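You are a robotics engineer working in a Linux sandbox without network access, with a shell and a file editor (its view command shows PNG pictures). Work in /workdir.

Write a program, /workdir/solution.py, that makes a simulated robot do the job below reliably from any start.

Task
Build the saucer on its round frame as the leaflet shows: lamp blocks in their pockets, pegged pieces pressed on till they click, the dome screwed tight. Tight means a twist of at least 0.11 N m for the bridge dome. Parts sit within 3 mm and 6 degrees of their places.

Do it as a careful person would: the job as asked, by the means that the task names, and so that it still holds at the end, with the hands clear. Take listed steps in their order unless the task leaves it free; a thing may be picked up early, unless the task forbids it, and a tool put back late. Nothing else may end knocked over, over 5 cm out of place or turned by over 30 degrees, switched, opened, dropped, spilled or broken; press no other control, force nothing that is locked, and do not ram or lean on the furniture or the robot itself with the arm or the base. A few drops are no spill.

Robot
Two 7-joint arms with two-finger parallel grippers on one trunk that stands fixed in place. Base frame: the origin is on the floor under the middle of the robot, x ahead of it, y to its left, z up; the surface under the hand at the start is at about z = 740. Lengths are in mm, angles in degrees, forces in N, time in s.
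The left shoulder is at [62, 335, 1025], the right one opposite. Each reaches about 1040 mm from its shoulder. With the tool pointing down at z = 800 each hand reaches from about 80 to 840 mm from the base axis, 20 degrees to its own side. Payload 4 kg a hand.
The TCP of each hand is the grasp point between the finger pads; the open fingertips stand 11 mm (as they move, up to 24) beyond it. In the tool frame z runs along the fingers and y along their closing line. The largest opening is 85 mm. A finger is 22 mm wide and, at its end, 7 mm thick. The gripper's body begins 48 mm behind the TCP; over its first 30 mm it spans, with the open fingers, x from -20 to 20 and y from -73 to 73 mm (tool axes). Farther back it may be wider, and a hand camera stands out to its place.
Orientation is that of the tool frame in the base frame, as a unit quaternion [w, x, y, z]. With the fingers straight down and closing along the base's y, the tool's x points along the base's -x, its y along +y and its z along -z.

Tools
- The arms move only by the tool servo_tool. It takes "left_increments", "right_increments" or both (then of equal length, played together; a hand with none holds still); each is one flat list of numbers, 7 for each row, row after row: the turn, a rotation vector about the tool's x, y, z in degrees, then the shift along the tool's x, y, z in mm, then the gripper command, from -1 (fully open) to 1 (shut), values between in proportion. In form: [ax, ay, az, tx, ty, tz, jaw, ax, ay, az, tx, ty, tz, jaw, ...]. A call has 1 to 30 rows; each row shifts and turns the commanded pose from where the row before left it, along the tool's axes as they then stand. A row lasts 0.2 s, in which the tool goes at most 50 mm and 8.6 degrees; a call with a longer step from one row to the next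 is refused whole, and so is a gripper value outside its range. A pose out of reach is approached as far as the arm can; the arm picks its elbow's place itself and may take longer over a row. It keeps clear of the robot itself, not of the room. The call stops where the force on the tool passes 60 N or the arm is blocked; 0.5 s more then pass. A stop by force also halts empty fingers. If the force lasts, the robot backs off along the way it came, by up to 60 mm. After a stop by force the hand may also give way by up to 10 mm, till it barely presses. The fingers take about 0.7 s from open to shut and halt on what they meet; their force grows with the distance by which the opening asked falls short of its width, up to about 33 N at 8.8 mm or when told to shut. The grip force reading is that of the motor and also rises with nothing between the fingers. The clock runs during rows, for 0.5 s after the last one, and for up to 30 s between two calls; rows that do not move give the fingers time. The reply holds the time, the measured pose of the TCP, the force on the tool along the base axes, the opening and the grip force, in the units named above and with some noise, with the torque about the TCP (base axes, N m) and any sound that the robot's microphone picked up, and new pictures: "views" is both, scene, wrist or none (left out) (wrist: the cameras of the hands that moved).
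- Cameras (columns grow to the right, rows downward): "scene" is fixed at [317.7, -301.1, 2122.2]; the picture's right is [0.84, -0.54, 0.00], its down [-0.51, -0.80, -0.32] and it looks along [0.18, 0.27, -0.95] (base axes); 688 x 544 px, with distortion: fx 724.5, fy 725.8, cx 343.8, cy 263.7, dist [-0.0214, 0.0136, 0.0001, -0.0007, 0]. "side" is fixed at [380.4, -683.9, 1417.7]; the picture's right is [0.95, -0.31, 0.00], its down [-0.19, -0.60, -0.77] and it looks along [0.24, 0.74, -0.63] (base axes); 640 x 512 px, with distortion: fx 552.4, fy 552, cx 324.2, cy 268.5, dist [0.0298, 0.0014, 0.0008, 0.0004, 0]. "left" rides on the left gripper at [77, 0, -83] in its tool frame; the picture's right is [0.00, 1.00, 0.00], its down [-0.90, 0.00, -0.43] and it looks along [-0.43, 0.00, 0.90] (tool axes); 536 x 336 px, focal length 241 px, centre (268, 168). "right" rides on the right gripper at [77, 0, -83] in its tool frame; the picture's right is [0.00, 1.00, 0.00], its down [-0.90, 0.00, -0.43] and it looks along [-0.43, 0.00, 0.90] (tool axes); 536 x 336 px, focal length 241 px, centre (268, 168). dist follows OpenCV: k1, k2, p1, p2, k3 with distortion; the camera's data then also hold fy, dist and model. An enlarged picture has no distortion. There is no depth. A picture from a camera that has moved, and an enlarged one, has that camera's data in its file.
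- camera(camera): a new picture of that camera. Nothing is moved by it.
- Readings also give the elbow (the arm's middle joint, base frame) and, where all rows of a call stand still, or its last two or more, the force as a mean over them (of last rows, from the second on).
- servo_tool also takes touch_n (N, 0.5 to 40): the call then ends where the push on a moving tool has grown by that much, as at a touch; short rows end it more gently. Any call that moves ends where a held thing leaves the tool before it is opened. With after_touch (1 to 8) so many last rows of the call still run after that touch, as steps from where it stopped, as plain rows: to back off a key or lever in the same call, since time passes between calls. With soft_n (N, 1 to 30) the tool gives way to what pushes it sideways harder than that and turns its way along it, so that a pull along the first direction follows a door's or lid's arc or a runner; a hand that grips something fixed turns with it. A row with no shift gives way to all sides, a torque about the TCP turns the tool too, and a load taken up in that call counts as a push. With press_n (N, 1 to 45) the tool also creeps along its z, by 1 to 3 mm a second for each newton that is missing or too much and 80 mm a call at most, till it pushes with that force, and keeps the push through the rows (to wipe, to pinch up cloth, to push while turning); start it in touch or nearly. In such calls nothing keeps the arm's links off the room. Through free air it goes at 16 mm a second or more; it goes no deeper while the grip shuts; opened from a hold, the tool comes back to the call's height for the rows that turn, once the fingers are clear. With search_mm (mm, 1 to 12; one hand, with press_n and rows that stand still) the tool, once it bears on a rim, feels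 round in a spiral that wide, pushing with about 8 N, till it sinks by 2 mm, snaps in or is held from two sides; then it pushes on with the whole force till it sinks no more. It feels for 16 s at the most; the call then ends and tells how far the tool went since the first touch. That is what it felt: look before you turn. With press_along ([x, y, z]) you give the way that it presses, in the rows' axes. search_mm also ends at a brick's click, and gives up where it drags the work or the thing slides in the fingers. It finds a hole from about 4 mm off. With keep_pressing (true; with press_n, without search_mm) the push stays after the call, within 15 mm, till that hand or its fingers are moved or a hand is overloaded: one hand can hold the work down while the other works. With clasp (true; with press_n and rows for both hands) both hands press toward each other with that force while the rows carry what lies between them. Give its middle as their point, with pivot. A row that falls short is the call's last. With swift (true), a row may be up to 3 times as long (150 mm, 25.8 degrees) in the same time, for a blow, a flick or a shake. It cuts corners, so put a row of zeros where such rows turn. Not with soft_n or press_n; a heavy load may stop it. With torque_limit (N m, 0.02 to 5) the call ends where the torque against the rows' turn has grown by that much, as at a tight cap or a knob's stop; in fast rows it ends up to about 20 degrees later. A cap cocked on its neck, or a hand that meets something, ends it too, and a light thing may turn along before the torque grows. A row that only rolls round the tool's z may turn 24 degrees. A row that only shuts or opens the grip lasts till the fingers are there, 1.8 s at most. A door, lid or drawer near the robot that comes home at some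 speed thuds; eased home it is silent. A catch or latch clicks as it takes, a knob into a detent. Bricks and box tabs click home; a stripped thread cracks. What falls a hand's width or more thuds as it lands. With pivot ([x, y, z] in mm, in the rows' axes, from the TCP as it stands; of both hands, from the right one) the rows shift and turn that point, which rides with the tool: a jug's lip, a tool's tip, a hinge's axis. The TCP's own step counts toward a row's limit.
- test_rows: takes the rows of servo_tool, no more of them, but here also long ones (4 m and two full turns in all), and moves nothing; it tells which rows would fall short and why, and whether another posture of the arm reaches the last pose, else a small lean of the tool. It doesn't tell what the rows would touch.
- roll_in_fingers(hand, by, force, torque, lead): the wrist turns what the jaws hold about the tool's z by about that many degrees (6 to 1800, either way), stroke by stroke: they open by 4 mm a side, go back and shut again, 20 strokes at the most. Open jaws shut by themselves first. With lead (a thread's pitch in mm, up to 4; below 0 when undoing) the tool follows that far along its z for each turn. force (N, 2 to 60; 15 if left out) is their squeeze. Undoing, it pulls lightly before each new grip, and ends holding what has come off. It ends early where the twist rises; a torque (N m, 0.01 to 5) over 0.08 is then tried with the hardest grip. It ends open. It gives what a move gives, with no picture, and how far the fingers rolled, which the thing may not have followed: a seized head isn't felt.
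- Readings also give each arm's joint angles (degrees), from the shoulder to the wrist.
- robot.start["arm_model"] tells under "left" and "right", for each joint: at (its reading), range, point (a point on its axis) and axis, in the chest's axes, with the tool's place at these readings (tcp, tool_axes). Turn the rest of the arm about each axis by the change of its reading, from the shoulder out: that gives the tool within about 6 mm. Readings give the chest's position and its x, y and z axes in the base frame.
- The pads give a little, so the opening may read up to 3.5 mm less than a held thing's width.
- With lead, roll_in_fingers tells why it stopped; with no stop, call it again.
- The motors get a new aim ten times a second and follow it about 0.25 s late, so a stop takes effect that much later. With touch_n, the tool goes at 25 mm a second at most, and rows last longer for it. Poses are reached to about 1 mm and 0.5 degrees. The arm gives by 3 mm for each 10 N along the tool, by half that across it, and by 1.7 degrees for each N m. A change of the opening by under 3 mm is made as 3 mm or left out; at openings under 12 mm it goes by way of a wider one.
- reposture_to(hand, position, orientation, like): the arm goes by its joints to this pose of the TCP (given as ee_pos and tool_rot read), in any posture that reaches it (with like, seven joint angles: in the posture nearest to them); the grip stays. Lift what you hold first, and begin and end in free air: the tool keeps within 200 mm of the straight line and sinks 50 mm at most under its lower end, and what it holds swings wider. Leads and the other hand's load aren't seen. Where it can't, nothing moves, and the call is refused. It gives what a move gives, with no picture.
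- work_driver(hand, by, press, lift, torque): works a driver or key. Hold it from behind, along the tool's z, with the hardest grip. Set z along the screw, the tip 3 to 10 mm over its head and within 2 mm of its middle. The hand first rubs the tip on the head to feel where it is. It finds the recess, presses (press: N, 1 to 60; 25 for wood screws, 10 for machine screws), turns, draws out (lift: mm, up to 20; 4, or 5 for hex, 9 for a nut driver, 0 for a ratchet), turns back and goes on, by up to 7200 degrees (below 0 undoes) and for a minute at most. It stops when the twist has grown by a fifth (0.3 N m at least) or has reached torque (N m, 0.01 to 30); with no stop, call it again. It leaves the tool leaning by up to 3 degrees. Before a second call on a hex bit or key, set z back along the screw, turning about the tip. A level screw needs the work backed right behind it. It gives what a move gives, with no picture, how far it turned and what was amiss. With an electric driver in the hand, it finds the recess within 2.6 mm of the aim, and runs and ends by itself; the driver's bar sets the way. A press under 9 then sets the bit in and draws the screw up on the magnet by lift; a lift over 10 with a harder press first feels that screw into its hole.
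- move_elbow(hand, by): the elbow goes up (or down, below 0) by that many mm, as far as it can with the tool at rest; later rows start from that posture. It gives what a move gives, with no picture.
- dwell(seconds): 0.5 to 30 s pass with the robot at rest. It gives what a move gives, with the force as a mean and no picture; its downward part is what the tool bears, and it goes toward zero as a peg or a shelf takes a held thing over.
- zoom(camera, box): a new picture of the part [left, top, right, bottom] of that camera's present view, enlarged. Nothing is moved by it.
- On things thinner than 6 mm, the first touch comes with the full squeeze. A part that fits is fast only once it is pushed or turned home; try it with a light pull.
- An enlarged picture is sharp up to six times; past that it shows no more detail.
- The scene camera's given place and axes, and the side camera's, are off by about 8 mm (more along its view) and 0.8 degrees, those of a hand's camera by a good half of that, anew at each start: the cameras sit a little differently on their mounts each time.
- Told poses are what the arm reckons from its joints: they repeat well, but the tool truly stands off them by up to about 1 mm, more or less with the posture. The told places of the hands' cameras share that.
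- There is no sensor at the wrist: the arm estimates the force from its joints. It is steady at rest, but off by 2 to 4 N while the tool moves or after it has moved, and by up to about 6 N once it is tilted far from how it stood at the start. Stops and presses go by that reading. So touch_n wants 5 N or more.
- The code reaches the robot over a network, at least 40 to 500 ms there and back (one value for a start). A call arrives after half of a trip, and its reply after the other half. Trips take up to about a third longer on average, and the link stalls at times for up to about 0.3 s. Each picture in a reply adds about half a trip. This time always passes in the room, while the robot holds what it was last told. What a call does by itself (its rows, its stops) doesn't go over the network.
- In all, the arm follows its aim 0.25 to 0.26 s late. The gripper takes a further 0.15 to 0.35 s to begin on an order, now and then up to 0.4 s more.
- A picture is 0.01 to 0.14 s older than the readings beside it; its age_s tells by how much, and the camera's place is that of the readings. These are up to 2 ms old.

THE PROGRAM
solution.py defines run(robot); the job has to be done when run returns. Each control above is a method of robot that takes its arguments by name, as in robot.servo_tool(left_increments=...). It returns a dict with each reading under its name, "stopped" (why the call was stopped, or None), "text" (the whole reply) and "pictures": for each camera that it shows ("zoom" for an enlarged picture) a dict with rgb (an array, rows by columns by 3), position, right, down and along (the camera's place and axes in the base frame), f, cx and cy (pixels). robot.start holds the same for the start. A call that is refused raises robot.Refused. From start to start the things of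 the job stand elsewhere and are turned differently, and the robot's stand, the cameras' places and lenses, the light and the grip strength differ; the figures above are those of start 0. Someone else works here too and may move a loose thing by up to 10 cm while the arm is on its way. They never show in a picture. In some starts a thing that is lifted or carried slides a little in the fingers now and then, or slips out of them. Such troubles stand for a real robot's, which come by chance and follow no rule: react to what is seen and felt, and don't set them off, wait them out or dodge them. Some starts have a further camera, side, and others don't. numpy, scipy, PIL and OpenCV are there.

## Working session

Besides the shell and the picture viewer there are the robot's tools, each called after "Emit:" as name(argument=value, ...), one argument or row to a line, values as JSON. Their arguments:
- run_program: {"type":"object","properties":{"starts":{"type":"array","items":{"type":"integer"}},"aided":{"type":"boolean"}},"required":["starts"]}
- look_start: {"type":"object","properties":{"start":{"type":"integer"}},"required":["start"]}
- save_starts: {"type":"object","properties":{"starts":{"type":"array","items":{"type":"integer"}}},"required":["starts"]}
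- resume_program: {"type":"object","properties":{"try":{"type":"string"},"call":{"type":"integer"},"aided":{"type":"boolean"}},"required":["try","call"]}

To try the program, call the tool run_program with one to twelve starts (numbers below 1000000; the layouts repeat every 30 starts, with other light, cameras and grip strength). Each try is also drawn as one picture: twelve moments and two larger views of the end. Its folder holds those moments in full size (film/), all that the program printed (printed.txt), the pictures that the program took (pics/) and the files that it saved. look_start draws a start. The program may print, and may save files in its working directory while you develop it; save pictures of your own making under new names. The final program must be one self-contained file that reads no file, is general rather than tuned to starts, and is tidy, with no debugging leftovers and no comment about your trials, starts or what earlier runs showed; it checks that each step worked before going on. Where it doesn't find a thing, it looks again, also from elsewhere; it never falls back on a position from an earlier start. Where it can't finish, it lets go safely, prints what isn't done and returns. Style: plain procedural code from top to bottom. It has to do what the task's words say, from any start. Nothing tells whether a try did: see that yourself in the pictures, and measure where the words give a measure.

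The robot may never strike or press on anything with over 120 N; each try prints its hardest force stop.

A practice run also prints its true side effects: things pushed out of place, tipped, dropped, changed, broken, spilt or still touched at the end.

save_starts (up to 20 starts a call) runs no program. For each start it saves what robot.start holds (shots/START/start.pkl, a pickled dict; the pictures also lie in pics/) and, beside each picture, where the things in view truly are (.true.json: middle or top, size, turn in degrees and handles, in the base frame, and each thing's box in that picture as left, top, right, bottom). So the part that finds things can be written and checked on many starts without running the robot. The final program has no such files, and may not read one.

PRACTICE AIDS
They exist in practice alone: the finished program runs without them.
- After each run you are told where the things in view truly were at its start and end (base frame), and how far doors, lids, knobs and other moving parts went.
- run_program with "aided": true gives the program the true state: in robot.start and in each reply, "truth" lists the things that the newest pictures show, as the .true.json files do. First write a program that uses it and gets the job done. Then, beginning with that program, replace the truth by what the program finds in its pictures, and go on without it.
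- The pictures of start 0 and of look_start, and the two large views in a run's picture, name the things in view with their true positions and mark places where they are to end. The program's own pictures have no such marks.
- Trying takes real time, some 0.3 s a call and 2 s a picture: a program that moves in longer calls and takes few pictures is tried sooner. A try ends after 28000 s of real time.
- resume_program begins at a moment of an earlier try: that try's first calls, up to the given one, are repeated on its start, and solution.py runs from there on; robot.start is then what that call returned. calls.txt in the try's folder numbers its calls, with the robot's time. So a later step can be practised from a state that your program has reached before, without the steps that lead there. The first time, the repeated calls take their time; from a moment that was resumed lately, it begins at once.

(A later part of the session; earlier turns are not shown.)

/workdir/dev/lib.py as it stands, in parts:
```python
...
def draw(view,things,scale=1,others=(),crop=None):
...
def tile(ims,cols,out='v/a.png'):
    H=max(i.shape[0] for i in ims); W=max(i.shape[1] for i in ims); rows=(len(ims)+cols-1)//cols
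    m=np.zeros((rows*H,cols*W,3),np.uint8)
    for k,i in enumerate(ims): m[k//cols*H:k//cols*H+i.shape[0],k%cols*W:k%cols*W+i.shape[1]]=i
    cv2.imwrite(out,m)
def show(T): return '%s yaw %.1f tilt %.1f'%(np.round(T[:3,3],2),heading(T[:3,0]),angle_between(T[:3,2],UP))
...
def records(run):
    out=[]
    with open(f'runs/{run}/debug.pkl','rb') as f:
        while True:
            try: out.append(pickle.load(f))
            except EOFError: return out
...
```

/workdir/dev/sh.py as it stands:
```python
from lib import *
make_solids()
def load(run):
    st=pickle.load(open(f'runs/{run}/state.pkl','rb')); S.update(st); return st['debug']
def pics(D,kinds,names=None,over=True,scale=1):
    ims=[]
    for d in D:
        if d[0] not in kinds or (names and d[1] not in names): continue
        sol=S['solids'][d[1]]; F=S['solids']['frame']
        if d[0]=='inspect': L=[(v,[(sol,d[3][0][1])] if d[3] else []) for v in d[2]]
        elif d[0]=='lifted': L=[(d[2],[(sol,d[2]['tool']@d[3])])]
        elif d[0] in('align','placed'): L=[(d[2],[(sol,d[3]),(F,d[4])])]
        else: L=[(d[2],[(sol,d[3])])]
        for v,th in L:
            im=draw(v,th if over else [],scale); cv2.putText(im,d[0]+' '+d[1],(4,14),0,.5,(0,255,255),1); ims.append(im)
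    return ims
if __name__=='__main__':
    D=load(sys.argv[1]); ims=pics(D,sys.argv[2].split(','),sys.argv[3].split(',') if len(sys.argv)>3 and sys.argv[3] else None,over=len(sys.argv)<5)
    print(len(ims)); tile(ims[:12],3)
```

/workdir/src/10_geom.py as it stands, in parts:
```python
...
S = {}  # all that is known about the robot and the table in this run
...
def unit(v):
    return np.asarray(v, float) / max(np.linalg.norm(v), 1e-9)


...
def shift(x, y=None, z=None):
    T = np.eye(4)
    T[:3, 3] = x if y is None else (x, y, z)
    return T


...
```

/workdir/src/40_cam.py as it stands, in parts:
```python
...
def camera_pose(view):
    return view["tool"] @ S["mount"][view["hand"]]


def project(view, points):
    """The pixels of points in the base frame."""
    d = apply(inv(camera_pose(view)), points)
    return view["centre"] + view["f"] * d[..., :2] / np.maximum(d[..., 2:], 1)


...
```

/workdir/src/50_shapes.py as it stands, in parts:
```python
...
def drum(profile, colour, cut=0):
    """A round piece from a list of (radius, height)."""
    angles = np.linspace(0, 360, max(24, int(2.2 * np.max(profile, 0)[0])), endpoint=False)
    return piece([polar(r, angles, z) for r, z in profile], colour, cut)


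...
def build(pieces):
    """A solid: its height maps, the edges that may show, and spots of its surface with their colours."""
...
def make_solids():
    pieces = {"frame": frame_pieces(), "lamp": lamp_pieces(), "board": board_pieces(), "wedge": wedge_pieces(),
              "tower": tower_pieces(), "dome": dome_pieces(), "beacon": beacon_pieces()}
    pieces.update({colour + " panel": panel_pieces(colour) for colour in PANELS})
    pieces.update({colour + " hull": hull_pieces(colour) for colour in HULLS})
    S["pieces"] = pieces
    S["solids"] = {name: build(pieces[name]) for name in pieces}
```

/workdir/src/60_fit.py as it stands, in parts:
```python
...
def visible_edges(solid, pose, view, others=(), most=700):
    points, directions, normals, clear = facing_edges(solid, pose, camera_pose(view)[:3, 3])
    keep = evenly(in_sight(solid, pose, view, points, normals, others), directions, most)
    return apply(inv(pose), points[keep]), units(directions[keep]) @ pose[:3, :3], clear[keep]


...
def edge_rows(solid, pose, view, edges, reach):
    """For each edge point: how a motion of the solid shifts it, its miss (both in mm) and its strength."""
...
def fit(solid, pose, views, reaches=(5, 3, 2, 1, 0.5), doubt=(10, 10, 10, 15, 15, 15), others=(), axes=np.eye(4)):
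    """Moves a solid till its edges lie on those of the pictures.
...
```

View /workdir/runs/015_start4/film.png

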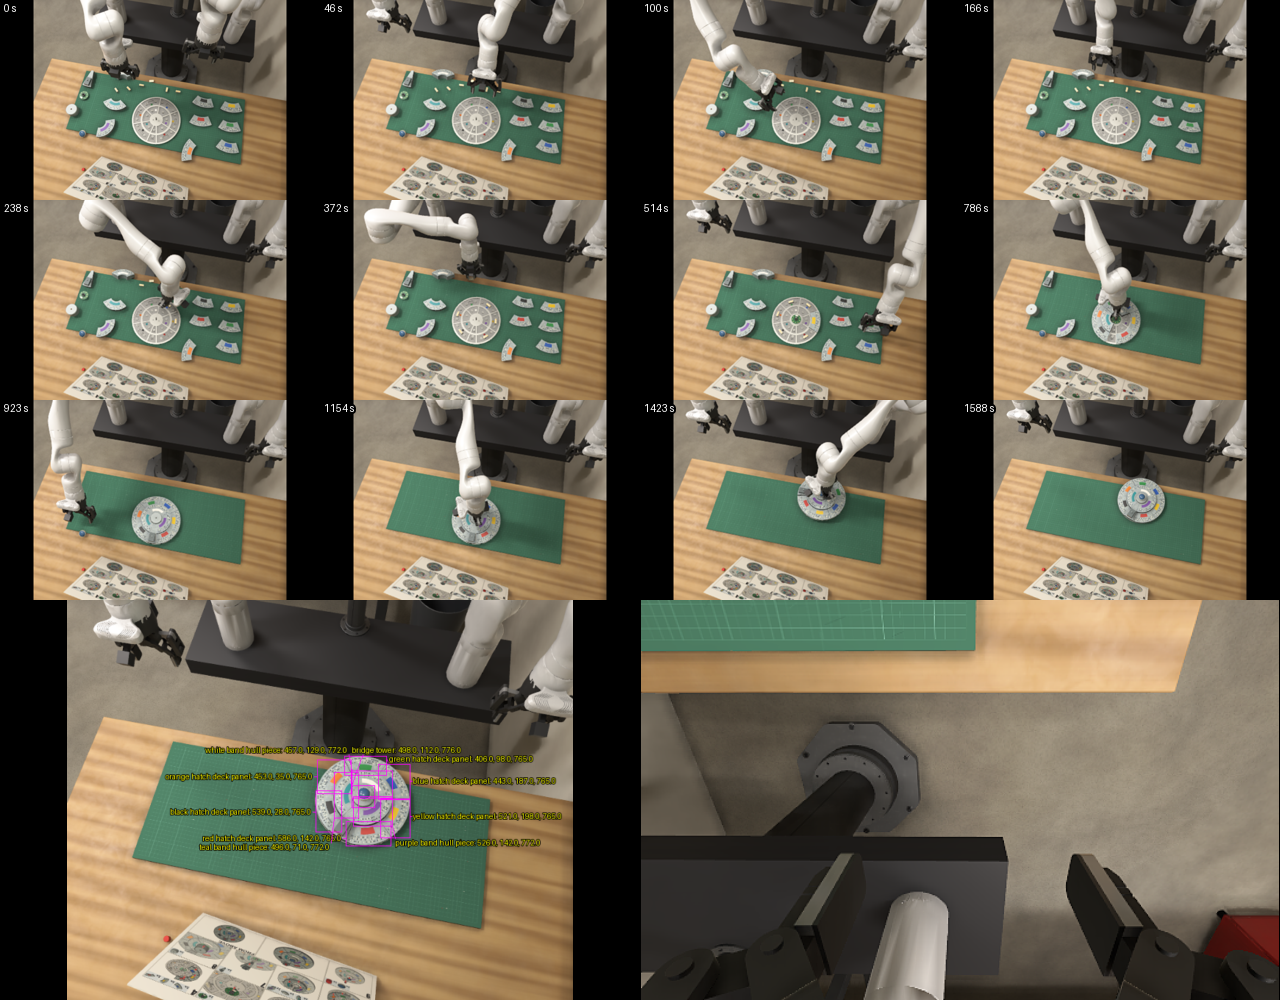

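```bash
cd /workdir && wc -l runs/015_start4/printed.txt && head -330 runs/015_start4/printed.txt | cut -c1-170
```

```text
456 runs/015_start4/printed.txt
    frame 0.75 [621.66, 8.53, 746.56] 0.15
    left 8 [-2.58, 3.87, -3.87, 0.34, -0.11, 0.16, -1.64, 2.2, 0.57, 0.01, -0.0, -0.14] 0.46
    right 8 [-2.1, -0.63, -0.37, 0.14, -0.27, 0.05, 0.83, 1.22, -1.92, 0.06, -0.05, -0.07] 0.73
    found yellow panel 0.94 [488.63, 362.84, 757.66] 1.47
    found blue panel 0.94 [684.94, 363.06, 756.86] 0.88
    found red panel 0.95 [585.87, 222.91, 759.18] 0.39
    found orange panel 0.83 [735.98, 183.61, 756.78] 1.38
    found green panel 0.95 [586.42, 362.79, 758.02] 1.0
    found teal hull 0.91 [591.53, -203.24, 764.31] 0.21
    found purple hull 0.94 [713.43, -210.45, 763.94] 1.15
    found black panel 0.95 [488.34, 223.12, 759.16] 0.68
    found white hull 0.95 [416.35, -206.24, 759.41] 16.07
    found tower 0.89 [658.29, -398.61, 767.2] 0.52
    found board 0.93 [569.21, -373.25, 758.28] 0.59
    found dome 0.74 [756.05, -321.21, 747.42] 0.37
    found beacon 0.89 [912.88, -266.21, 744.29] 0.64
    found wedge 0.88 [486.42, -367.31, 772.86] 2.59
    inspect lamp right 0.94 [0.94, 0.94, 0.71, 0.62, 0.57, 0.44, 0.44, 0.42] [509.32, -219.5, 755.32] 1.96
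    found lamp 0.94 [509.3, -219.48, 755.32] 0.0
    inspect lamp right 0.86 [0.86, 0.86, 0.71, 0.71, 0.46, 0.46, 0.42, 0.39] [419.43, -55.04, 742.98] 87.45
    found lamp 0.81 [419.43, -55.04, 742.99] 90.0
    inspect lamp right 0.94 [0.93, 0.93, 0.62, 0.49, 0.48, 0.48, 0.47, 0.46] [489.08, -159.31, 755.4] 0.52
    found lamp 0.77 [489.09, -159.32, 755.4] 0.0
    inspect lamp left 0.87 [0.87, 0.87, 0.61, 0.56, 0.55, 0.55, 0.46, 0.45] [455.01, 89.85, 756.59] 0.17
    found lamp 0.75 [455.01, 89.84, 756.59] 0.0
    inspect lamp right 0.93 [0.93, 0.93, 0.63, 0.63, 0.52, 0.5, 0.36, 0.34] [457.25, -98.83, 754.13] 0.17
    found lamp 0.72 [457.25, -98.82, 754.14] 0.0
    inspect lamp right 0.93 [0.93, 0.93, 0.63, 0.63, 0.59, 0.55, 0.46, 0.46] [455.99, 32.82, 754.86] 0.1
    found lamp 0.7 [455.99, 32.82, 754.87] 0.0
0 lamp t 175.6 cpu 24
    inspect lamp right 0.94 [0.92, 0.92, 0.71, 0.62, 0.58, 0.48, 0.45, 0.42] [508.53, -219.35, 754.0] 0.3
    pregrasp right 0 25 0.11 0.96 [-0.23, -0.15, 0.07]
    down None [-0.11, 0.49, -1.48] [-1.3, 0.5, -0.3]
    gap 8.7 9 [-1.3, 0.3, -0.2]
    held 8.7 0.86 [-0.35, -0.21, -0.2] [-0.05, -0.29, 0.08]
    held 8.7 0.46 [-0.02, -0.02, -0.01] [0.01, -0.06, -0.04]
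    frame 0.89 [-0.86, 0.1, -0.23] -0.16
    align 1.54 18.98 0.28
    held 8.7 0.5 [-0.04, -0.01, -0.02] [-0.03, -0.2, 0.01]
    frame 0.88 [0.04, -0.16, -0.15] -0.17
    align 0.57 7.75 0.42
    touch False [-0.38, -0.33, -0.06] [-1.7, -0.7, 1.1] [] 202.9
    end [-0.38, -0.33, -0.06]
    frame 0.88 [0.28, 0.01, 0.22] -0.11
    placed 0.98 0.17 -0.57 0.4
1 lamp t 208.1 cpu 25
    inspect lamp right 0.92 [0.92, 0.9, 0.64, 0.62, 0.5, 0.42, 0.42, 0.41] [488.57, -159.17, 754.86] 0.24
    pregrasp right 0 25 0.11 0.95 [-0.16, -0.01, 0.06]
    down None [-0.53, 1.16, -1.49] [-1.7, 0.2, -0.3]
    gap 9.3 9 [-1.7, 0.2, 0.0]
    held 8.7 0.85 [-0.49, -0.2, -0.28] [-0.05, -0.4, 0.08]
    held 8.7 0.84 [-0.01, 0.0, 0.01] [0.0, 0.03, 0.02]
    frame 0.92 [-0.73, -0.12, 0.05] -0.19
    align 1.57 18.29 0.3
    held 8.7 0.82 [-0.02, -0.01, -0.01] [-0.01, -0.17, 0.02]
    frame 0.88 [0.45, -0.17, -0.32] -0.16
    align 0.55 9.25 0.52
    touch False [0.55, -0.09, 0.25] [-1.0, -0.5, 2.9] [] 234.9
    end [0.55, -0.09, 0.25]
    frame 0.93 [-0.09, 0.41, 0.02] -0.11
    placed 0.95 0.23 -0.25 0.34
2 lamp t 240.3 cpu 26
    inspect lamp left 0.9 [0.9, 0.9, 0.59, 0.56, 0.53, 0.5, 0.49, 0.45] [454.96, 90.0, 756.5] 0.58
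    pregrasp left 0 25 0.11 0.97 [0.2, 0.05, 0.07]
    down None [-0.1, 0.09, -0.09] [0.6, -0.9, 0.3]
    gap 9.3 9 [0.5, -0.9, 0.3]
    held 8.7 0.85 [-0.56, 0.03, -0.21] [-0.01, -0.12, 0.01]
    held 8.7 0.68 [-0.0, -0.02, 0.04] [0.01, 0.08, -0.0]
    frame 0.86 [0.18, -0.93, 2.07] -0.17
    align 2.08 17.46 0.25
    held 8.7 0.72 [0.04, -0.02, 0.09] [0.03, 0.32, -0.05]
    frame 0.86 [-0.05, -0.25, 0.49] -0.05
    align 0.47 7.9 0.32
    touch False [0.05, -0.39, -0.6] [-0.6, -0.2, 2.8] [] 273.1
    end [0.05, -0.39, -0.6]
    frame 0.87 [0.09, -0.08, 0.0] -0.01
    placed 0.98 0.15 -0.42 0.35
3 lamp t 278.1 cpu 28
    inspect lamp right 0.93 [0.93, 0.93, 0.59, 0.59, 0.47, 0.46, 0.45, 0.44] [457.2, -98.9, 754.72] 0.17
    pregrasp right 0 25 0.11 0.97 [0.46, 0.23, 0.08]
    down None [-0.85, 0.56, -1.46] [-1.8, -1.3, 0.4]
    gap 9.3 9 [-1.6, -1.2, 0.3]
    held 8.7 0.68 [-0.17, -0.19, -0.07] [-0.03, -0.14, -0.06]
    held 8.7 0.79 [-0.08, 0.0, -0.05] [-0.01, -0.23, 0.06]
    frame 0.82 [0.31, 1.23, -2.19] -0.1
    align 0.9 20.27 0.17
    held 8.7 0.81 [-0.01, -0.0, -0.02] [-0.02, -0.18, 0.05]
    frame 0.8 [-0.25, -0.13, -0.43] -0.15
    align 0.35 8.71 0.27
    touch False [-0.33, 0.17, -0.39] [-1.4, 0.6, 2.1] [] 312.9
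    end [-0.33, 0.17, -0.39]
    frame 0.91 [0.33, -0.14, -0.28] -0.11
    placed 0.95 0.42 -0.4 0.4
4 lamp t 318.4 cpu 29
    inspect lamp right 0.81 [0.81, 0.8, 0.62, 0.6, 0.54, 0.51, 0.48, 0.46] [455.75, 32.79, 754.4] 3.12
    pregrasp right 0 25 0.11 0.97 [-0.03, -0.05, 0.08]
    down None [-0.82, 1.04, -1.48] [-2.0, 0.7, -0.9]
    gap 9.3 9 [-2.0, 0.7, -0.9]
    held 8.7 0.59 [-0.02, -0.22, -0.04] [-0.05, -0.24, 0.07]
    held 8.7 0.54 [0.01, 0.0, -0.04] [0.01, -0.24, 0.0]
    frame 0.87 [0.12, 0.16, 0.61] -0.1
    align 1.0 17.39 0.49
    held 8.7 0.55 [-0.03, 0.01, -0.01] [-0.02, -0.11, 0.04]
    frame 0.85 [0.13, 0.2, -0.02] -0.08
    align 0.63 8.44 0.4
    touch False [-0.03, 0.52, -0.77] [-1.9, -0.3, 2.8] [] 342.6
    end [-0.03, 0.52, -0.77]
    frame 0.82 [-0.12, -0.22, 0.02] -0.08
    placed 0.98 0.72 -0.28 0.18
5 lamp t 347.8 cpu 30
    inspect lamp right 0.86 [0.86, 0.86, 0.7, 0.68, 0.5, 0.46, 0.41, 0.39] [418.95, -55.28, 743.0] 87.26
    detour [('right', 24, 32.0, [473.0, -71.0, 750.0], 20)]
    pregrasp right 32.0 30 10.08 0.75 [-0.3, -0.19, -0.08]
    down None [-0.82, 1.12, -1.59] [-2.7, 1.0, -0.6]
    gap 24.1 24 [-2.4, 1.1, -0.2]
    held 24.1 0.64 [-0.42, -0.13, -0.08] [-0.12, 0.48, 0.11]
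    held 24.1 0.87 [-0.29, -0.1, -0.1] [0.0, 0.29, -0.03]
    lowered None [-0.2, 0.65, 0.34] [-1.8, 1.7, 0.1] 59.23 20.0
    inspect lamp right 0.86 [0.86, 0.86, 0.63, 0.5, 0.5, 0.48, 0.44, 0.43] [472.85, -69.72, 755.21] 4.34
    pregrasp right 0 25 0.16 0.95 [-0.8, 0.59, -0.05]
    down None [-1.38, 1.75, -1.63] [-1.7, 0.7, -0.5]
    gap 9.3 9 [-1.5, 0.7, -0.6]
    held 8.7 0.8 [-0.33, -0.18, -0.11] [-0.04, -0.02, -0.04]
    held 8.7 0.62 [-0.07, -0.03, 0.01] [-0.0, 0.09, 0.03]
    frame 0.89 [-0.27, -0.18, 0.04] -0.04
    align 3.23 18.33 0.17
    held 8.7 0.65 [0.02, -0.01, 0.08] [0.03, 0.24, -0.03]
    frame 0.87 [0.24, -0.16, -0.17] -0.05
    align 0.4 7.58 0.44
    touch False [-0.0, -0.18, 0.38] [-1.8, -0.4, 1.1] [] 414.5
    end [-0.0, -0.18, 0.38]
    frame 0.89 [-0.27, 0.41, 0.37] -0.08
    placed 0.98 0.44 -0.34 0.36
6 board t 419.9 cpu 34
    inspect board right 0.85 [0.85, 0.85, 0.85, 0.85, 0.85, 0.7, 0.67, 0.46] [568.93, -373.01, 758.3] 0.19
    pregrasp right 0 32 0.26 0.86 [0.08, -0.31, -0.27]
    down None [-1.41, 1.54, -1.47] [-1.9, 0.2, -0.9]
    gap 15.9 16 [-1.8, 0.2, -0.6]
    held 15.9 0.73 [0.16, -0.16, 0.17] [-0.13, -0.51, 0.15]
    held 15.9 0.74 [-0.04, -0.06, 0.05] [-0.05, 0.05, 0.1]
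    frame 0.87 [-0.25, -0.21, -0.41] -0.15
    align 3.09 58.83 0.1
    held 15.9 0.75 [0.01, 0.02, 0.07] [-0.03, 0.14, -0.04]
    frame 0.87 [0.02, -0.02, -0.18] -0.15
    align 0.37 48.55 0.44
    touch True [-0.08, -0.24, 4.45] [-1.4, 0.2, -0.7] [] 455.1
    press ['the right tool went since the first touch: [-0.1, 0.1, -4.7]', 'heard: snap'] [-1.6, -0.4, -1.0] 15.9 458.4
    end [-0.18, -0.14, -0.35]
    frame 0.86 [-0.2, -0.26, 0.06] -0.17
    placed 0.85 0.13 -0.11 0.32
7 yellow panel t 463.7 cpu 35
    move_elbow right
    inspect yellow panel left 0.9 [0.9, 0.9, 0.41, 0.41] [488.9, 362.64, 757.41] 0.16
    pregrasp left 0.0 61.8 0.16 0.96 [-0.11, 0.0, 0.42]
    down None [0.39, -0.27, -0.13] [1.0, -0.1, -0.1]
    gap 46.1 45.8 [1.4, -0.1, 0.2]
    held 46.1 0.92 [0.43, -0.15, 0.07] [-0.19, -0.08, 0.2]
    held 46.1 0.92 [-0.0, 0.03, 0.0] [-0.05, 0.02, -0.07]
    frame 0.9 [-0.2, -0.56, 1.99] -0.06
    align 1.69 19.84 0.2
    held 46.1 0.9 [0.05, -0.01, -0.03] [-0.04, 0.03, 0.03]
    frame 0.92 [0.17, -0.14, 0.46] -0.04
    align 0.18 9.76 0.26
    touch True [0.82, -0.06, 6.16] [0.6, 0.8, 2.2] [] 497.8
    press ['the left tool went since the first touch: [0.0, 0.1, -5.3]', 'heard: snap'] [1.1, -0.4, 0.8] 46.1 504.3
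    end [0.62, -0.16, 0.46]
    frame 0.91 [-0.04, 0.0, -0.06] -0.03
    placed 0.93 0.53 0.72 0.92
8 blue panel t 509.4 cpu 37
    inspect blue panel left 0.91 [0.91, 0.91, 0.43, 0.42] [684.8, 362.8, 757.23] 0.21
    pregrasp left 0.0 61.8 0.11 0.96 [-0.21, 0.11, 0.33]
    down None [0.32, 0.18, -1.19] [0.7, -0.3, 0.7]
    gap 46.1 45.8 [0.7, -0.7, 0.9]
    held 46.1 0.93 [0.06, 0.13, 0.4] [0.24, -0.02, -0.17]
    held 46.1 0.94 [-0.0, 0.01, 0.02] [0.09, -0.04, -0.0]
    frame 0.87 [0.44, 0.14, 0.08] -0.01
    align 0.88 22.14 0.1
    held 46.1 0.93 [-0.02, -0.0, 0.05] [-0.04, 0.02, 0.01]
    frame 0.88 [0.35, 0.0, 0.12] 0.09
    align 0.24 9.56 0.11
    touch True [-0.11, -0.09, 6.36] [0.3, 0.6, 3.9] [] 538.9
    press ['the left tool went since the first touch: [0.0, -0.2, -5.2]', 'heard: snap'] [0.9, 0.4, 2.1] 46.1 542.8
    end [-0.21, -0.09, 0.26]
    frame 0.9 [-0.34, -0.09, -0.05] -0.01
    placed 0.96 0.45 0.72 0.96
9 red panel t 547.8 cpu 38
    inspect red panel left 0.91 [0.91, 0.91, 0.45, 0.43] [586.62, 222.46, 756.9] 0.18
    pregrasp left 0.0 61.8 0.23 0.96 [0.4, 0.24, 0.67]
    down None [0.93, -0.13, -0.79] [-0.2, 0.6, 0.5]
    gap 46.1 45.8 [-0.4, 0.5, 0.4]
    held 46.1 0.96 [0.06, -0.12, 0.21] [-0.24, -0.18, -0.14]
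    held 46.1 0.95 [0.01, -0.01, 0.03] [0.0, 0.07, 0.0]
    frame 0.89 [-0.04, 0.15, 0.01] -0.01
    align 1.84 22.62 0.43
    held 46.1 0.95 [-0.03, -0.01, 0.01] [0.03, -0.05, -0.01]
    frame 0.88 [-0.09, -0.15, -0.1] -0.08
    align 0.41 9.69 0.31
    touch True [0.13, 0.02, 6.19] [0.6, -0.6, 2.0] [] 574.1
    press ['the left tool went since the first touch: [0.0, 0.1, -5.5]', 'heard: snap'] [1.5, -0.3, 2.3] 46.1 580.5
    end [0.03, -0.28, 0.39]
    frame 0.89 [0.13, 0.15, -0.04] -0.1
    placed 0.97 0.27 0.68 0.64
10 black panel t 585.5 cpu 39
    inspect black panel left 0.92 [0.92, 0.92, 0.46, 0.45] [488.71, 222.84, 757.51] 0.39
    pregrasp right 0.0 61.8 0.26 0.93 [-0.15, 1.65, -1.22]
    down None [-0.07, -0.75, -1.54] [-0.5, 0.2, 0.1]
    gap 46.1 45.8 [-0.6, 0.4, -0.1]
    held 46.1 0.91 [-0.06, -0.08, 1.29] [0.08, -0.55, -0.05]
    held 46.1 0.86 [-0.15, 0.04, 0.28] [0.02, -0.19, 0.04]
    frame 0.8 [0.41, 0.71, -2.19] -0.2
    align 0.18 22.99 0.55
    held 46.1 0.91 [-0.04, 0.03, 0.06] [-0.02, -0.06, 0.01]
    frame 0.82 [-0.18, 0.44, -0.28] -0.2
    align 0.56 9.73 0.28
    touch True [0.32, 0.2, 6.33] [-3.0, 0.1, 0.7] [] 620.4
    press ['the right tool went since the first touch: [-0.8, -1.0, -5.7]', 'heard: snap'] [-2.3, 0.5, 0.2] 46.1 630.5
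    end [-0.28, -0.6, 0.33]
    frame 0.85 [-0.31, -0.24, 0.15] -0.3
    placed 0.92 0.29 1.3 1.05
11 orange panel t 635.7 cpu 40
    inspect orange panel left 0.88 [0.88, 0.88, 0.42, 0.37] [735.18, 183.97, 757.47] 0.46
    pregrasp left 0.0 61.8 0.73 0.97 [0.61, 0.04, 0.16]
    down None [-0.79, -1.79, -1.82] [0.3, 0.5, 0.5]
    gap 46.1 45.8 [0.6, 0.5, 0.5]
    held 46.1 0.96 [-0.28, 0.14, 0.0] [-0.07, -0.55, 0.29]
    held 46.1 0.93 [0.05, 0.02, -0.05] [0.07, -0.01, 0.03]
    frame 0.82 [-0.31, -1.07, 2.07] -0.22
    align 0.62 19.92 0.63
    held 46.1 0.93 [0.01, -0.01, -0.02] [0.02, 0.01, 0.01]
    frame 0.84 [0.11, 0.23, 0.33] -0.17
    align 0.3 10.14 0.17
    touch True [0.51, -0.15, 6.04] [2.2, 0.8, 2.5] [] 667.6
    press ['the left tool went since the first touch: [0.3, -0.1, -5.2]', 'heard: snap'] [1.2, -0.6, 1.6] 46.1 671.3
    end [0.51, -0.25, 0.24]
    frame 0.86 [-0.01, -0.38, -0.14] -0.23
    placed 0.96 0.56 0.61 1.05
12 green panel t 676.3 cpu 42
    inspect green panel left 0.9 [0.9, 0.9, 0.42, 0.42] [586.78, 362.72, 757.64] 0.39
    pregrasp left 0.0 61.8 0.26 0.96 [-0.11, 0.31, -0.04]
    down None [0.64, -0.02, -0.29] [0.4, -0.3, 1.5]
    gap 46.1 45.8 [0.5, -0.1, 1.7]
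    held 46.1 0.91 [-0.74, 0.15, 0.35] [-0.01, -0.2, 0.01]
    held 46.1 0.93 [-0.04, 0.01, 0.03] [0.21, -0.14, 0.03]
    frame 0.85 [0.3, 0.26, 0.06] -0.26
    align 1.03 21.65 0.28
    held 46.1 0.93 [-0.0, 0.01, 0.08] [-0.07, 0.06, 0.01]
    frame 0.86 [-0.17, -0.02, 0.1] -0.29
    align 0.49 10.64 0.4
    touch True [0.46, -0.45, 6.04] [1.4, 0.4, 2.5] [] 707.0
    press ['the left tool went since the first touch: [0.0, 0.0, -5.4]', 'heard: snap'] [1.6, 0.5, 0.2] 46.1 710.6
    end [0.66, -0.55, 0.44]
    frame 0.89 [0.09, -0.07, -0.11] -0.23
    placed 0.97 0.47 0.8 0.83
13 teal hull t 715.7 cpu 43
    inspect teal hull right 0.9 [0.9, 0.9, 0.46, 0.43] [591.62, -203.21, 761.58] 0.44
    pregrasp right 0.0 61.2 0.11 0.93 [-0.15, 0.06, 0.24]
    down None [1.29, 0.83, -0.04] [-1.2, 0.1, -1.1]
    gap 45.2 45.2 [-1.1, -0.2, -1.7]
    held 45.2 0.8 [0.51, -0.09, 0.59] [0.42, 0.16, 0.05]
    held 45.2 0.86 [-0.13, -0.13, 0.27] [0.03, -0.06, -0.23]
    frame 0.85 [0.57, 0.8, -1.57] -0.36
    align 1.13 31.0 0.52
    held 45.2 0.86 [-0.04, -0.01, 0.1] [0.02, -0.03, -0.05]
    frame 0.85 [-0.22, -0.13, -0.11] -0.36
    align 0.52 18.11 0.14
    touch True [0.5, -0.36, 14.3] [-2.8, 0.2, -1.2] [] 747.5
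    press ['the right tool went since the first touch: [-0.6, 0.1, -14.6]', 'heard: snap'] [-0.9, 1.3, -0.7] 45.2 753.6
    end [-0.0, -0.06, -0.6]
    frame 0.86 [0.32, 0.35, 0.03] -0.31
    placed 0.92 0.26 -0.28 0.88
14 white hull t 758.6 cpu 44
    inspect white hull right 0.94 [0.94, 0.94, 0.54, 0.52] [414.13, -206.2, 758.45] 15.57
    pregrasp right 0.0 61.2 15.39 0.92 [0.57, -0.19, 0.18]
    down None [0.41, -0.62, -0.31] [-2.0, 0.4, -0.3]
    gap 45.2 45.2 [-1.7, 0.1, -0.6]
    held 45.2 0.93 [-0.14, -0.18, -0.09] [0.63, -0.02, 0.37]
    held 45.2 0.9 [0.14, -0.01, -0.09] [0.01, 0.15, 0.06]
    frame 0.87 [-0.32, -0.47, -0.03] -0.35
    align 1.16 29.82 0.25
    held 45.2 0.89 [-0.02, -0.03, 0.07] [0.15, -0.04, -0.1]
    frame 0.87 [0.2, 0.22, -0.21] -0.37
    align 0.39 17.25 0.4
    touch True [-0.03, 0.16, 5.15] [-2.1, -0.2, 2.5] [] 786.5
    press ['the right tool went since the first touch: [-0.2, -0.7, -6.1]', 'heard: snap'] [-1.8, 1.0, 1.4] 45.2 795.6
    end [-0.13, -0.54, -1.25]
    frame 0.9 [0.01, -0.39, 0.08] -0.33
    placed 0.92 0.11 -0.35 0.96
15 purple hull t 800.6 cpu 46
    inspect purple hull right 0.94 [0.94, 0.94, 0.47, 0.47] [713.14, -210.34, 762.42] 0.28
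    pregrasp right 0.0 61.2 0.51 0.95 [0.36, -0.45, -0.38]
    down None [0.24, -0.42, 0.41] [-0.5, 0.6, -0.8]
    gap 45.2 45.2 [-0.5, 0.4, -0.7]
    held 45.2 0.88 [-0.08, -0.33, 0.53] [-0.13, 0.16, -0.42]
    held 45.2 0.85 [0.01, 0.06, 0.18] [-0.09, -0.08, 0.2]
    frame 0.86 [-0.03, 0.56, 0.2] -0.23
    align 0.21 28.57 0.4
    held 45.2 0.88 [0.06, -0.01, 0.0] [-0.06, 0.02, 0.03]
    frame 0.87 [0.17, 0.03, -0.11] -0.2
    align 0.83 18.05 0.31
    touch True [-0.2, -0.45, 4.85] [-1.7, 0.6, 1.6] [] 827.0
    press ['the right tool went since the first touch: [0.2, 0.4, -5.4]', 'heard: snap'] [-1.6, 1.2, 0.6] 45.2 830.8
    end [0.1, -0.05, -0.85]
    frame 0.88 [-0.18, 0.08, 0.11] -0.19
    placed 0.94 0.11 -0.37 0.3
16 wedge t 836.0 cpu 47
    inspect wedge right 0.89 [0.89, 0.89, 0.56, 0.53, 0.53, 0.53, 0.53, 0.49] [487.49, -368.58, 770.83] 0.37
    pregrasp right 5 42 5.05 0.86 [0.34, 0.18, 0.26]
    down None [-0.21, 0.33, -0.15] [-1.7, 0.8, 0.7]
    gap 26.1 26 [-1.4, 0.5, 0.4]
    held 26.1 0.84 [0.21, -0.28, 0.43] [-0.02, 0.26, -0.03]
    held 26.1 0.6 [0.65, -0.07, 0.49] [0.1, -0.15, 0.75]
    frame 0.9 [0.16, 0.02, -0.11] -0.35
    align 2.32 42.93 0.67
    held 26.1 0.61 [0.07, 0.33, 0.57] [0.0, 1.74, -0.32]
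    frame 0.89 [-0.03, 0.02, -0.05] -0.37
    align 0.28 31.83 1.65
    held 26.1 0.63 [0.07, 0.02, 0.06] [-0.02, 0.58, 0.01]
    frame 0.89 [-0.0, -0.21, 0.09] -0.37
    align 0.25 31.72 0.88
    touch True [-0.72, 0.2, 8.57] [-0.7, 0.2, 0.0] [] 869.2
    press ['the right tool went since the first touch: [1.5, -0.1, -6.4]', 'heard: snap'] [-2.7, 0.9, -0.3] 26.1 873.8
    end [0.58, 0.1, 2.27]
    frame 0.91 [0.04, 0.22, -0.06] -0.31
    placed 0.82 0.16 0.19 0.44
17 tower t 879.2 cpu 49
    inspect tower right 0.91 [0.91, 0.91, 0.34, 0.26] [658.81, -398.51, 768.03] 0.51
    pregrasp right 0 70 0.49 0.89 [-0.79, 0.05, -0.55]
    down None [1.34, -1.0, -1.4] [-0.8, 1.6, -0.3]
    gap 53.9 54 [-0.8, 1.7, -0.3]
    held 53.9 0.81 [-0.08, -0.21, -0.13] [0.2, -0.08, 0.02]
```

```bash
cd /workdir && sed -n 330,420p runs/015_start4/printed.txt | cut -c1-400
```

```text
    held 53.9 0.81 [-0.08, -0.21, -0.13] [0.2, -0.08, 0.02]
    held 53.9 0.86 [-0.03, -0.01, 0.01] [-0.02, -0.07, 0.01]
    frame 0.86 [-0.39, -0.14, 0.13] -0.36
    align 0.34 60.39 0.17
    held 53.9 0.84 [0.05, -0.02, -0.0] [0.04, 0.08, 0.01]
    frame 0.85 [0.3, -0.06, -0.26] -0.4
    align 0.51 49.16 0.13
    touch False [0.68, 0.5, 0.66] [-1.2, -0.7, 1.2] [] 912.9
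    end [0.68, 0.5, 0.66]
    frame 0.87 [-0.25, 0.05, 0.14] -0.32
    placed 0.77 0.57 0.17 0.13
18 dome t 918.1 cpu 50
    inspect dome right 0.63 [0.63, 0.63, 0.23] [755.9, -320.79, 748.2] 4.45
dome: no way to grip it was found
    inspect dome right 0.12 [] [755.51, -320.7, 747.72] 3.91
    frame 0.77 [620.46, 10.78, 751.06] -0.12
    found dome 0.8 [818.2, -320.72, 744.42] 6.51
    found beacon 0.88 [912.81, -265.7, 744.6] 1.7
    inspect dome right 0.79 [0.79, 0.78] [818.21, -320.87, 744.37] 5.03
    detour [('right', 33, 23.0, [489.0, -108.0, 749.0], 0)]
    pregrasp right 23.0 49 9.98 0.74 [-0.6, 0.06, -0.16]
    down None [1.49, 0.58, 0.82] [-1.5, -0.6, 0.4]
    gap 30.7 33 [-1.3, -0.6, 1.1]
    held 30.7 0.82 [-0.57, -0.18, 0.25] [-0.08, 1.13, -0.01]
    held 30.7 0.87 [-0.13, -0.03, 0.2] [0.0, 0.36, -0.0]
    lowered None [0.6, -0.17, -0.53] [-1.1, 1.2, 0.5] 8.5 0.0
    inspect dome right 0.79 [0.79, 0.77] [489.91, -107.59, 754.34] 3.75
    pregrasp right 0 49 0.23 0.84 [0.34, 0.26, -0.06]
    down None [0.75, -0.49, 0.45] [-1.2, 0.0, 0.3]
    gap 30.7 33 [-1.1, 0.0, 0.3]
    held 30.7 0.81 [0.1, -0.2, 0.04] [-0.16, -0.51, -0.0]
    held 30.7 0.85 [0.0, 0.12, 0.26] [-0.21, 0.35, -0.0]
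    frame 0.84 [0.7, 0.87, 0.56] -0.19
    align 0.44 24.14 0.42
    held 30.7 0.85 [-0.01, 0.15, 0.18] [-0.26, 0.31, -0.01]
    frame 0.84 [-0.04, -0.21, -0.07] -0.2
    align 0.3 11.75 0.33
    touch True [-0.38, 0.43, 3.85] [-2.8, 1.1, -1.9] [] 1023.1
    roll ['time: 1084.6', 'fingers rolled: 800.0', 'strokes: 5'] [-0.48, 0.53, 4.25] 47.3 [0.04, -0.29, 0.01]
    !! stopped roll_in_fingers the twist at the wrist rose to the torque asked for
    roll ['time: 1153.7', 'fingers rolled: 682.0', 'strokes: 6', 'stopped: the twist at the wrist rose to the torque asked for'] [-0.98, 0.63, 2.55] 47.3 [0.01, -0.03, 0.09]
    !! stopped roll_in_fingers the twist at the wrist rose to the torque asked for
    roll ['time: 1166.0', 'fingers rolled: 1.0', 'strokes: 2', 'stopped: the twist at the wrist rose to the torque asked for'] [-1.08, 0.93, 2.75] 47.3 [0.04, -0.2, 0.06]
    frame 0.82 [-0.16, -0.0, 0.18] -0.17
    placed 0.92 0.85 -2.41 1.85
dome: it does not sit right
    inspect dome right 0.81 [0.81, 0.81, 0.81, 0.81] [620.79, 11.69, 798.77] 3.64
    detour [('left', 33, 18.0, [478.0, 112.0, 749.0], 0)]
    pregrasp left 18.0 42 3.85 0.75 [-1.31, -1.12, 0.21]
    down None [-2.23, -1.4, 1.38] [1.3, -0.5, 1.3]
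    gap 31.6 33 [-0.2, -2.2, 1.0]
    !! stopped servo_tool stopped in row 5 (left hand): the arm was blocked; the commanded pose is now the measured one
    held 31.6 0.78 [-1.11, -0.04, -0.59] [-0.27, -0.98, -0.01]
    held 30.7 0.8 [-1.64, 0.27, -0.5] [0.64, 0.42, 0.0]
    lowered stopped in row 3 (left hand): the force on the tool changed by as much as was asked; the commanded pose now lies on the row's line, as far along as the tool got [11.16, -7.79, 43.94] [-3.3, 1.8, -10.1] 0.66 0.0
    inspect dome left 0.81 [0.37, 0.37, 0.35, 0.31] [489.99, 106.49, 800.55] 2.71
    pregrasp left 0 49 0.36 0.85 [0.38, 0.9, -0.25]
    down None [2.22, -1.0, -0.4] [1.4, -0.1, -0.1]
    gap 30.7 33 [1.5, -0.1, -0.2]
    !! stopped servo_tool stopped in row 5 (left hand): the held thing left the tool; the commanded pose is now the measured one
dome: it slipped out of the fingers
    frame 0.73 [486.83, 109.22, 750.09] 63.75
    found beacon 0.89 [913.29, -266.45, 744.22] 0.57
    inspect dome left 0.82 [0.82, 0.82, 0.82, 0.82] [486.16, 109.33, 800.58] 2.98
    found dome 0.75 [486.15, 109.36, 800.59] 2.93
    inspect dome left 0.82 [0.81, 0.81, 0.81, 0.81] [486.04, 109.28, 800.31] 2.72
    pregrasp left 0 42 2.51 0.82 [0.19, -0.58, -0.15]
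    down None [0.15, -0.69, 0.31] [0.4, 0.9, 1.3]
    gap 31.3 33 [0.0, 1.3, 2.9]
    held 30.7 0.84 [0.33, 0.14, 0.34] [0.12, 0.34, -0.0]
    held 30.7 0.85 [0.13, 0.02, 0.02] [0.03, -0.26, -0.0]
    frame 0.3 [-0.52, -0.14, 0.18] 63.67
dome: the frame is no longer where it was
    lowered None [0.98, -0.69, 2.03] [0.7, 0.5, -10.9] 2.85 2.7
    frame 0.75 [489.26, 110.42, 750.1] 49.48
    found beacon 0.87 [912.77, -265.94, 744.86] 1.81
    inspect dome left 0.82 [0.82, 0.82, 0.81, 0.81] [488.23, 110.62, 800.02] 2.5
    found dome 0.77 [488.24, 110.65, 800.04] 2.53
    inspect dome left 0.8 [0.8, 0.8, 0.8, 0.8] [488.2, 110.47, 800.63] 2.88
    pregrasp left 0 42 2.71 0.78 [0.4, 0.49, -0.17]
    down None [-0.2, 0.07, 0.87] [1.1, 1.2, 1.6]
    gap 31.3 33 [1.1, 1.0, 2.1]
    held 30.7 0.81 [-0.33, -0.12, 0.14] [-0.13, 0.39, -0.0]
    held 30.7 0.83 [-0.03, 0.0, 0.12] [0.16, 0.26, -0.0]
    frame 0.29 [-0.17, -0.47, -0.11] 49.57
dome: the frame is no longer where it was
    lowered None [0.61, -0.11, 1.87] [-0.1, 3.4, -12.8] 3.04 2.95
    frame 0.72 [490.09, 110.27, 750.15] 42.46
    found beacon 0.89 [912.78, -266.54, 744.73] 0.76
    inspect dome left 0.82 [0.82, 0.82, 0.82, 0.82] [489.18, 110.56, 800.14] 2.41
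    found dome 0.75 [489.19, 110.58, 800.15] 2.53
```

```bash
cd /workdir/dev && cat pf.py && cat > t20.py <<'E'
exec(open('lib.py').read())
make_solids()
R=records('015_start4')
ims=[]
for i,r in enumerate(R):
    if r[0]=='inspect' and r[1]=='dome':
        S['mount']=r[-1]['mount']
        print(i,r[3][0][0],show(r[3][0][1]))
        if len(ims)<8:
          for v in r[2]:
            ims.append(draw(v,[(S['solids']['dome'],r[3][0][1])],1.3,crop=(400,300)))
tile(ims,4)
E
python3 t20.py
```

```text
from sh import *
def pfit(make, p, pose, views, steps=(1,.5,.25,.12), others=(), free=True, doubt=(3,3,3,3,3,3)):
    p=dict(p)
    def score(p,pose):
        s=build(make(**p))
        if free: pose=fit(s,pose,views,(1,.5),doubt,others)[0]
        tot=0;n=0
        for v in views:
            e=visible_edges(s,pose,v,others)
            J,m,st,px=edge_rows(s,pose,v,e,1.5)
            tot+=(np.minimum(1.6*st,1)*(.5*np.exp(-(m/.25)**2)+.5*np.exp(-(m/.8)**2))*e[2]).sum(); n+=e[2].sum()
        return tot/n,pose
    best,pose=score(p,pose); print('start',best)
    for st in steps:
        for rep in range(2):
            for k in p:
                for d in (st,-st):
                    while True:
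                        q={**p,k:p[k]+d}
                        try: s,po=score(q,pose)
                        except Exception as e: break
                        if s>best+2e-4: best,p,pose=s,q,po
                        else: break
        print(st,round(best,3),{k:round(v,2) for k,v in p.items()},show(pose))
    return p,pose
def tri(obs):
    A=np.zeros((3,3));b=np.zeros(3)
    for v,uv in obs:
        c=camera_pose(v); d=unit(c[:3,:3]@np.r_[(np.array(uv)-v['centre'])/v['f'],1]); M=np.eye(3)-np.outer(d,d); A+=M; b+=M@c[:3,3]
    p=np.linalg.solve(A,b); return p,[np.round(np.linalg.norm(project(v,p)-uv),1) for v,uv in obs]
188 0.6338192465651825 [ 755.34 -320.64  741.63] yaw -0.5 tilt 4.5
189 0.11912527952871262 [ 755.02 -320.54  741.15] yaw -19.0 tilt 3.9
193 0.7880981753203334 [ 817.72 -320.48  737.8 ] yaw -0.2 tilt 5.0
197 0.7902055401331446 [ 490.27 -107.54  747.75] yaw -0.3 tilt 3.8
205 0.8127092742154461 [621.15  11.67 792.18] yaw 21.8 tilt 3.6
209 0.8114061527737219 [490.28 106.47 793.96] yaw -89.7 tilt 2.7
215 0.8173573156925428 [486.43 109.3  793.99] yaw -0.5 tilt 3.0
216 0.8153100124202037 [486.28 109.27 793.71] yaw -0.6 tilt 2.7
225 0.818756954906534 [488.45 110.58 793.42] yaw -1.5 tilt 2.5
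226 0.8030600569139268 [488.46 110.51 794.03] yaw 1.0 tilt 2.9
235 0.8244631273603803 [489.39 110.51 793.54] yaw -0.4 tilt 2.4
236 0.8214290526038605 [489.6 110.5 794.1] yaw -1.1 tilt 2.8
245 0.805342870669968 [491.71 111.11 794.05] yaw 0.6 tilt 2.7
246 0.8120347535697953 [491.7  111.14 793.97] yaw -0.0 tilt 2.5
255 0.8145610142914164 [494.75 112.55 794.32] yaw 0.6 tilt 3.0
256 0.8021766216735496 [494.75 112.67 794.5 ] yaw -0.1 tilt 3.2
```

View /workdir/v/a.png

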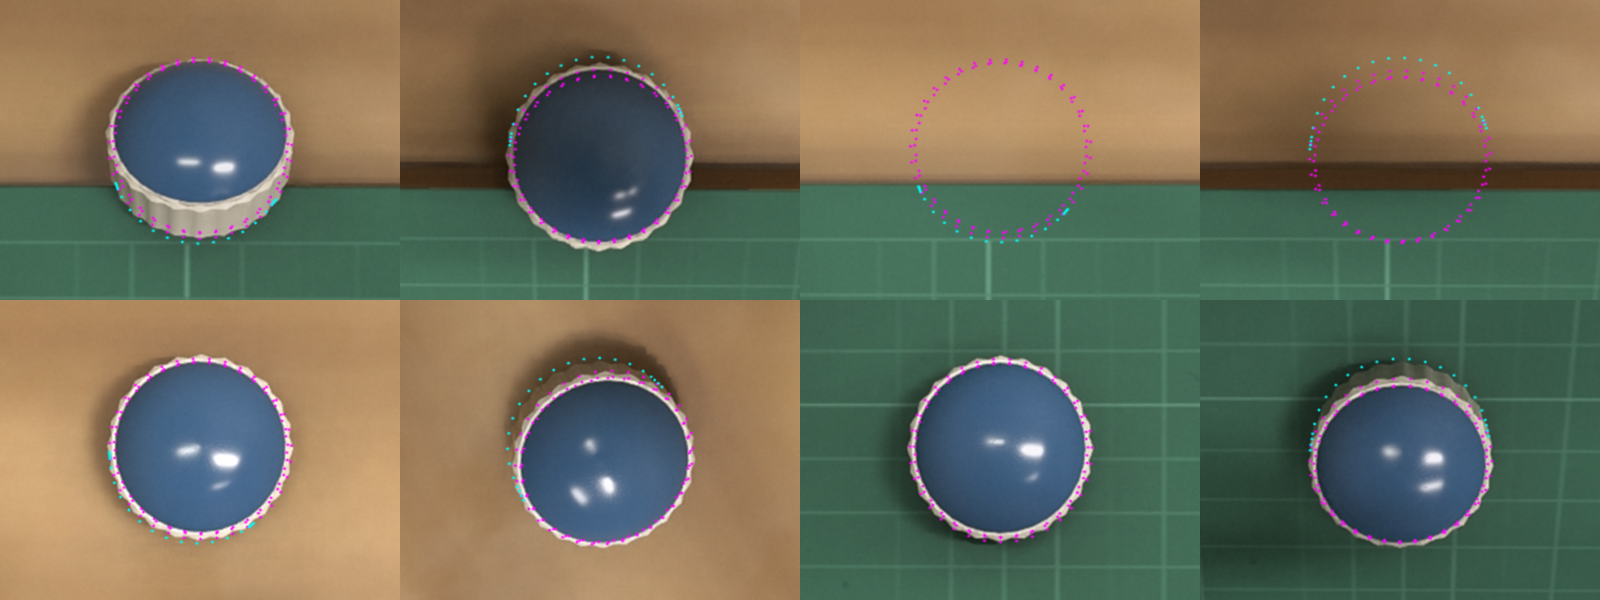

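```bash
cd /workdir/dev && cat > pf2.py <<'E'
def pfit(make, p, sets, steps=(1,.5,.25,.12), doubt=(3,3,3,.1,.1,3), others=()):
    """sets: list of (pose, views, mount)"""
    p=dict(p)
    def score(p,poses):
        s=build(make(**p)); tot=0;n=0;out=[]
        for pose,(_,views,mount) in zip(poses,sets):
            S['mount']=mount
            pose=fit(s,pose,views,(1.5,1,.5),doubt,others)[0]; out.append(pose)
            for v in views:
                e=visible_edges(s,pose,v,others)
                J,m,st,px=edge_rows(s,pose,v,e,1.5)
                tot+=(np.minimum(1.6*st,1)*(.5*np.exp(-(m/.25)**2)+.5*np.exp(-(m/.8)**2))*e[2]).sum(); n+=e[2].sum()
        return tot/n,out
    best,poses=score(p,[x[0] for x in sets]); print('start',best)
    for st in steps:
        for rep in range(2):
            for k in p:
                for d in (st,-st):
                    while True:
                        q={**p,k:p[k]+d}
                        try: s,po=score(q,poses)
                        except Exception as e: break
                        if s>best+2e-4: best,p,poses=s,q,po
                        else: break
        print(st,round(best,3),{k:round(v,2) for k,v in p.items()},[np.round(x[:3,3],1).tolist() for x in poses],flush=True)
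    return p,poses
def tri(obs):
    A=np.zeros((3,3));b=np.zeros(3)
    for v,uv in obs:
        c=camera_pose(v); d=unit(c[:3,:3]@np.r_[(np.array(uv)-v['centre'])/v['f'],1]); M=np.eye(3)-np.outer(d,d); A+=M; b+=M@c[:3,3]
    p=np.linalg.solve(A,b); return p,[np.round(np.linalg.norm(project(v,p)-uv),1) for v,uv in obs]
E
cat > t21.py <<'E'
exec(open('lib.py').read()); exec(open('dev/pf2.py').read())
make_solids()
R=records('015_start4')
sets=[]
for i,z in ((188,739.3),(193,739.3),(197,749),(205,793.5),(215,795)):
    r=R[i]; sets.append((shift(*r[3][0][1][:2,3],z),r[2],r[-1]['mount']))
def make(R,H,r,c):
    rho=(r*r+c*c)/(2*c); a0=np.arcsin(min(r/rho,1))
    cap=[(rho*np.sin(a),H+c-rho+rho*np.cos(a)) for a in np.linspace(a0,0.07,8)]
    return [drum([(R,0),(R,H)],'metal'),drum(cap,'dome')]
p,poses=pfit(make,dict(R=15.6,H=8,r=14.5,c=8),sets)
ims=[]
s=build(make(**p))
for pose,(_,views,mount) in zip(poses,sets):
    S['mount']=mount
    for v in views: ims.append(draw(v,[(s,pose)],1.3,crop=(320,280)))
tile(ims,5)
E
python3 t21.py
```

```text
start 0.5257043002200279
1 0.668 {'R': 14.6, 'H': 7, 'r': 15.5, 'c': 12} [[757.5, -320.6, 742.5], [818.0, -320.9, 740.4], [489.7, -107.5, 749.9], [620.5, 11.7, 794.1], [485.9, 109.3, 796.1]]
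0.5 0.68 {'R': 14.6, 'H': 6.0, 'r': 15.5, 'c': 12.5} [[757.3, -320.6, 743.0], [818.0, -320.9, 741.3], [489.7, -107.5, 750.7], [620.5, 11.7, 795.0], [485.9, 109.3, 796.9]]
0.25 0.708 {'R': 14.6, 'H': 5.75, 'r': 15.75, 'c': 12.0} [[757.1, -320.6, 742.7], [818.0, -321.0, 741.0], [489.7, -107.5, 750.5], [620.5, 11.7, 795.0], [485.8, 109.3, 796.8]]
0.12 0.708 {'R': 14.6, 'H': 5.75, 'r': 15.75, 'c': 12.0} [[757.1, -320.6, 742.7], [818.0, -321.0, 741.0], [489.7, -107.5, 750.5], [620.5, 11.7, 795.0], [485.8, 109.3, 796.8]]
```

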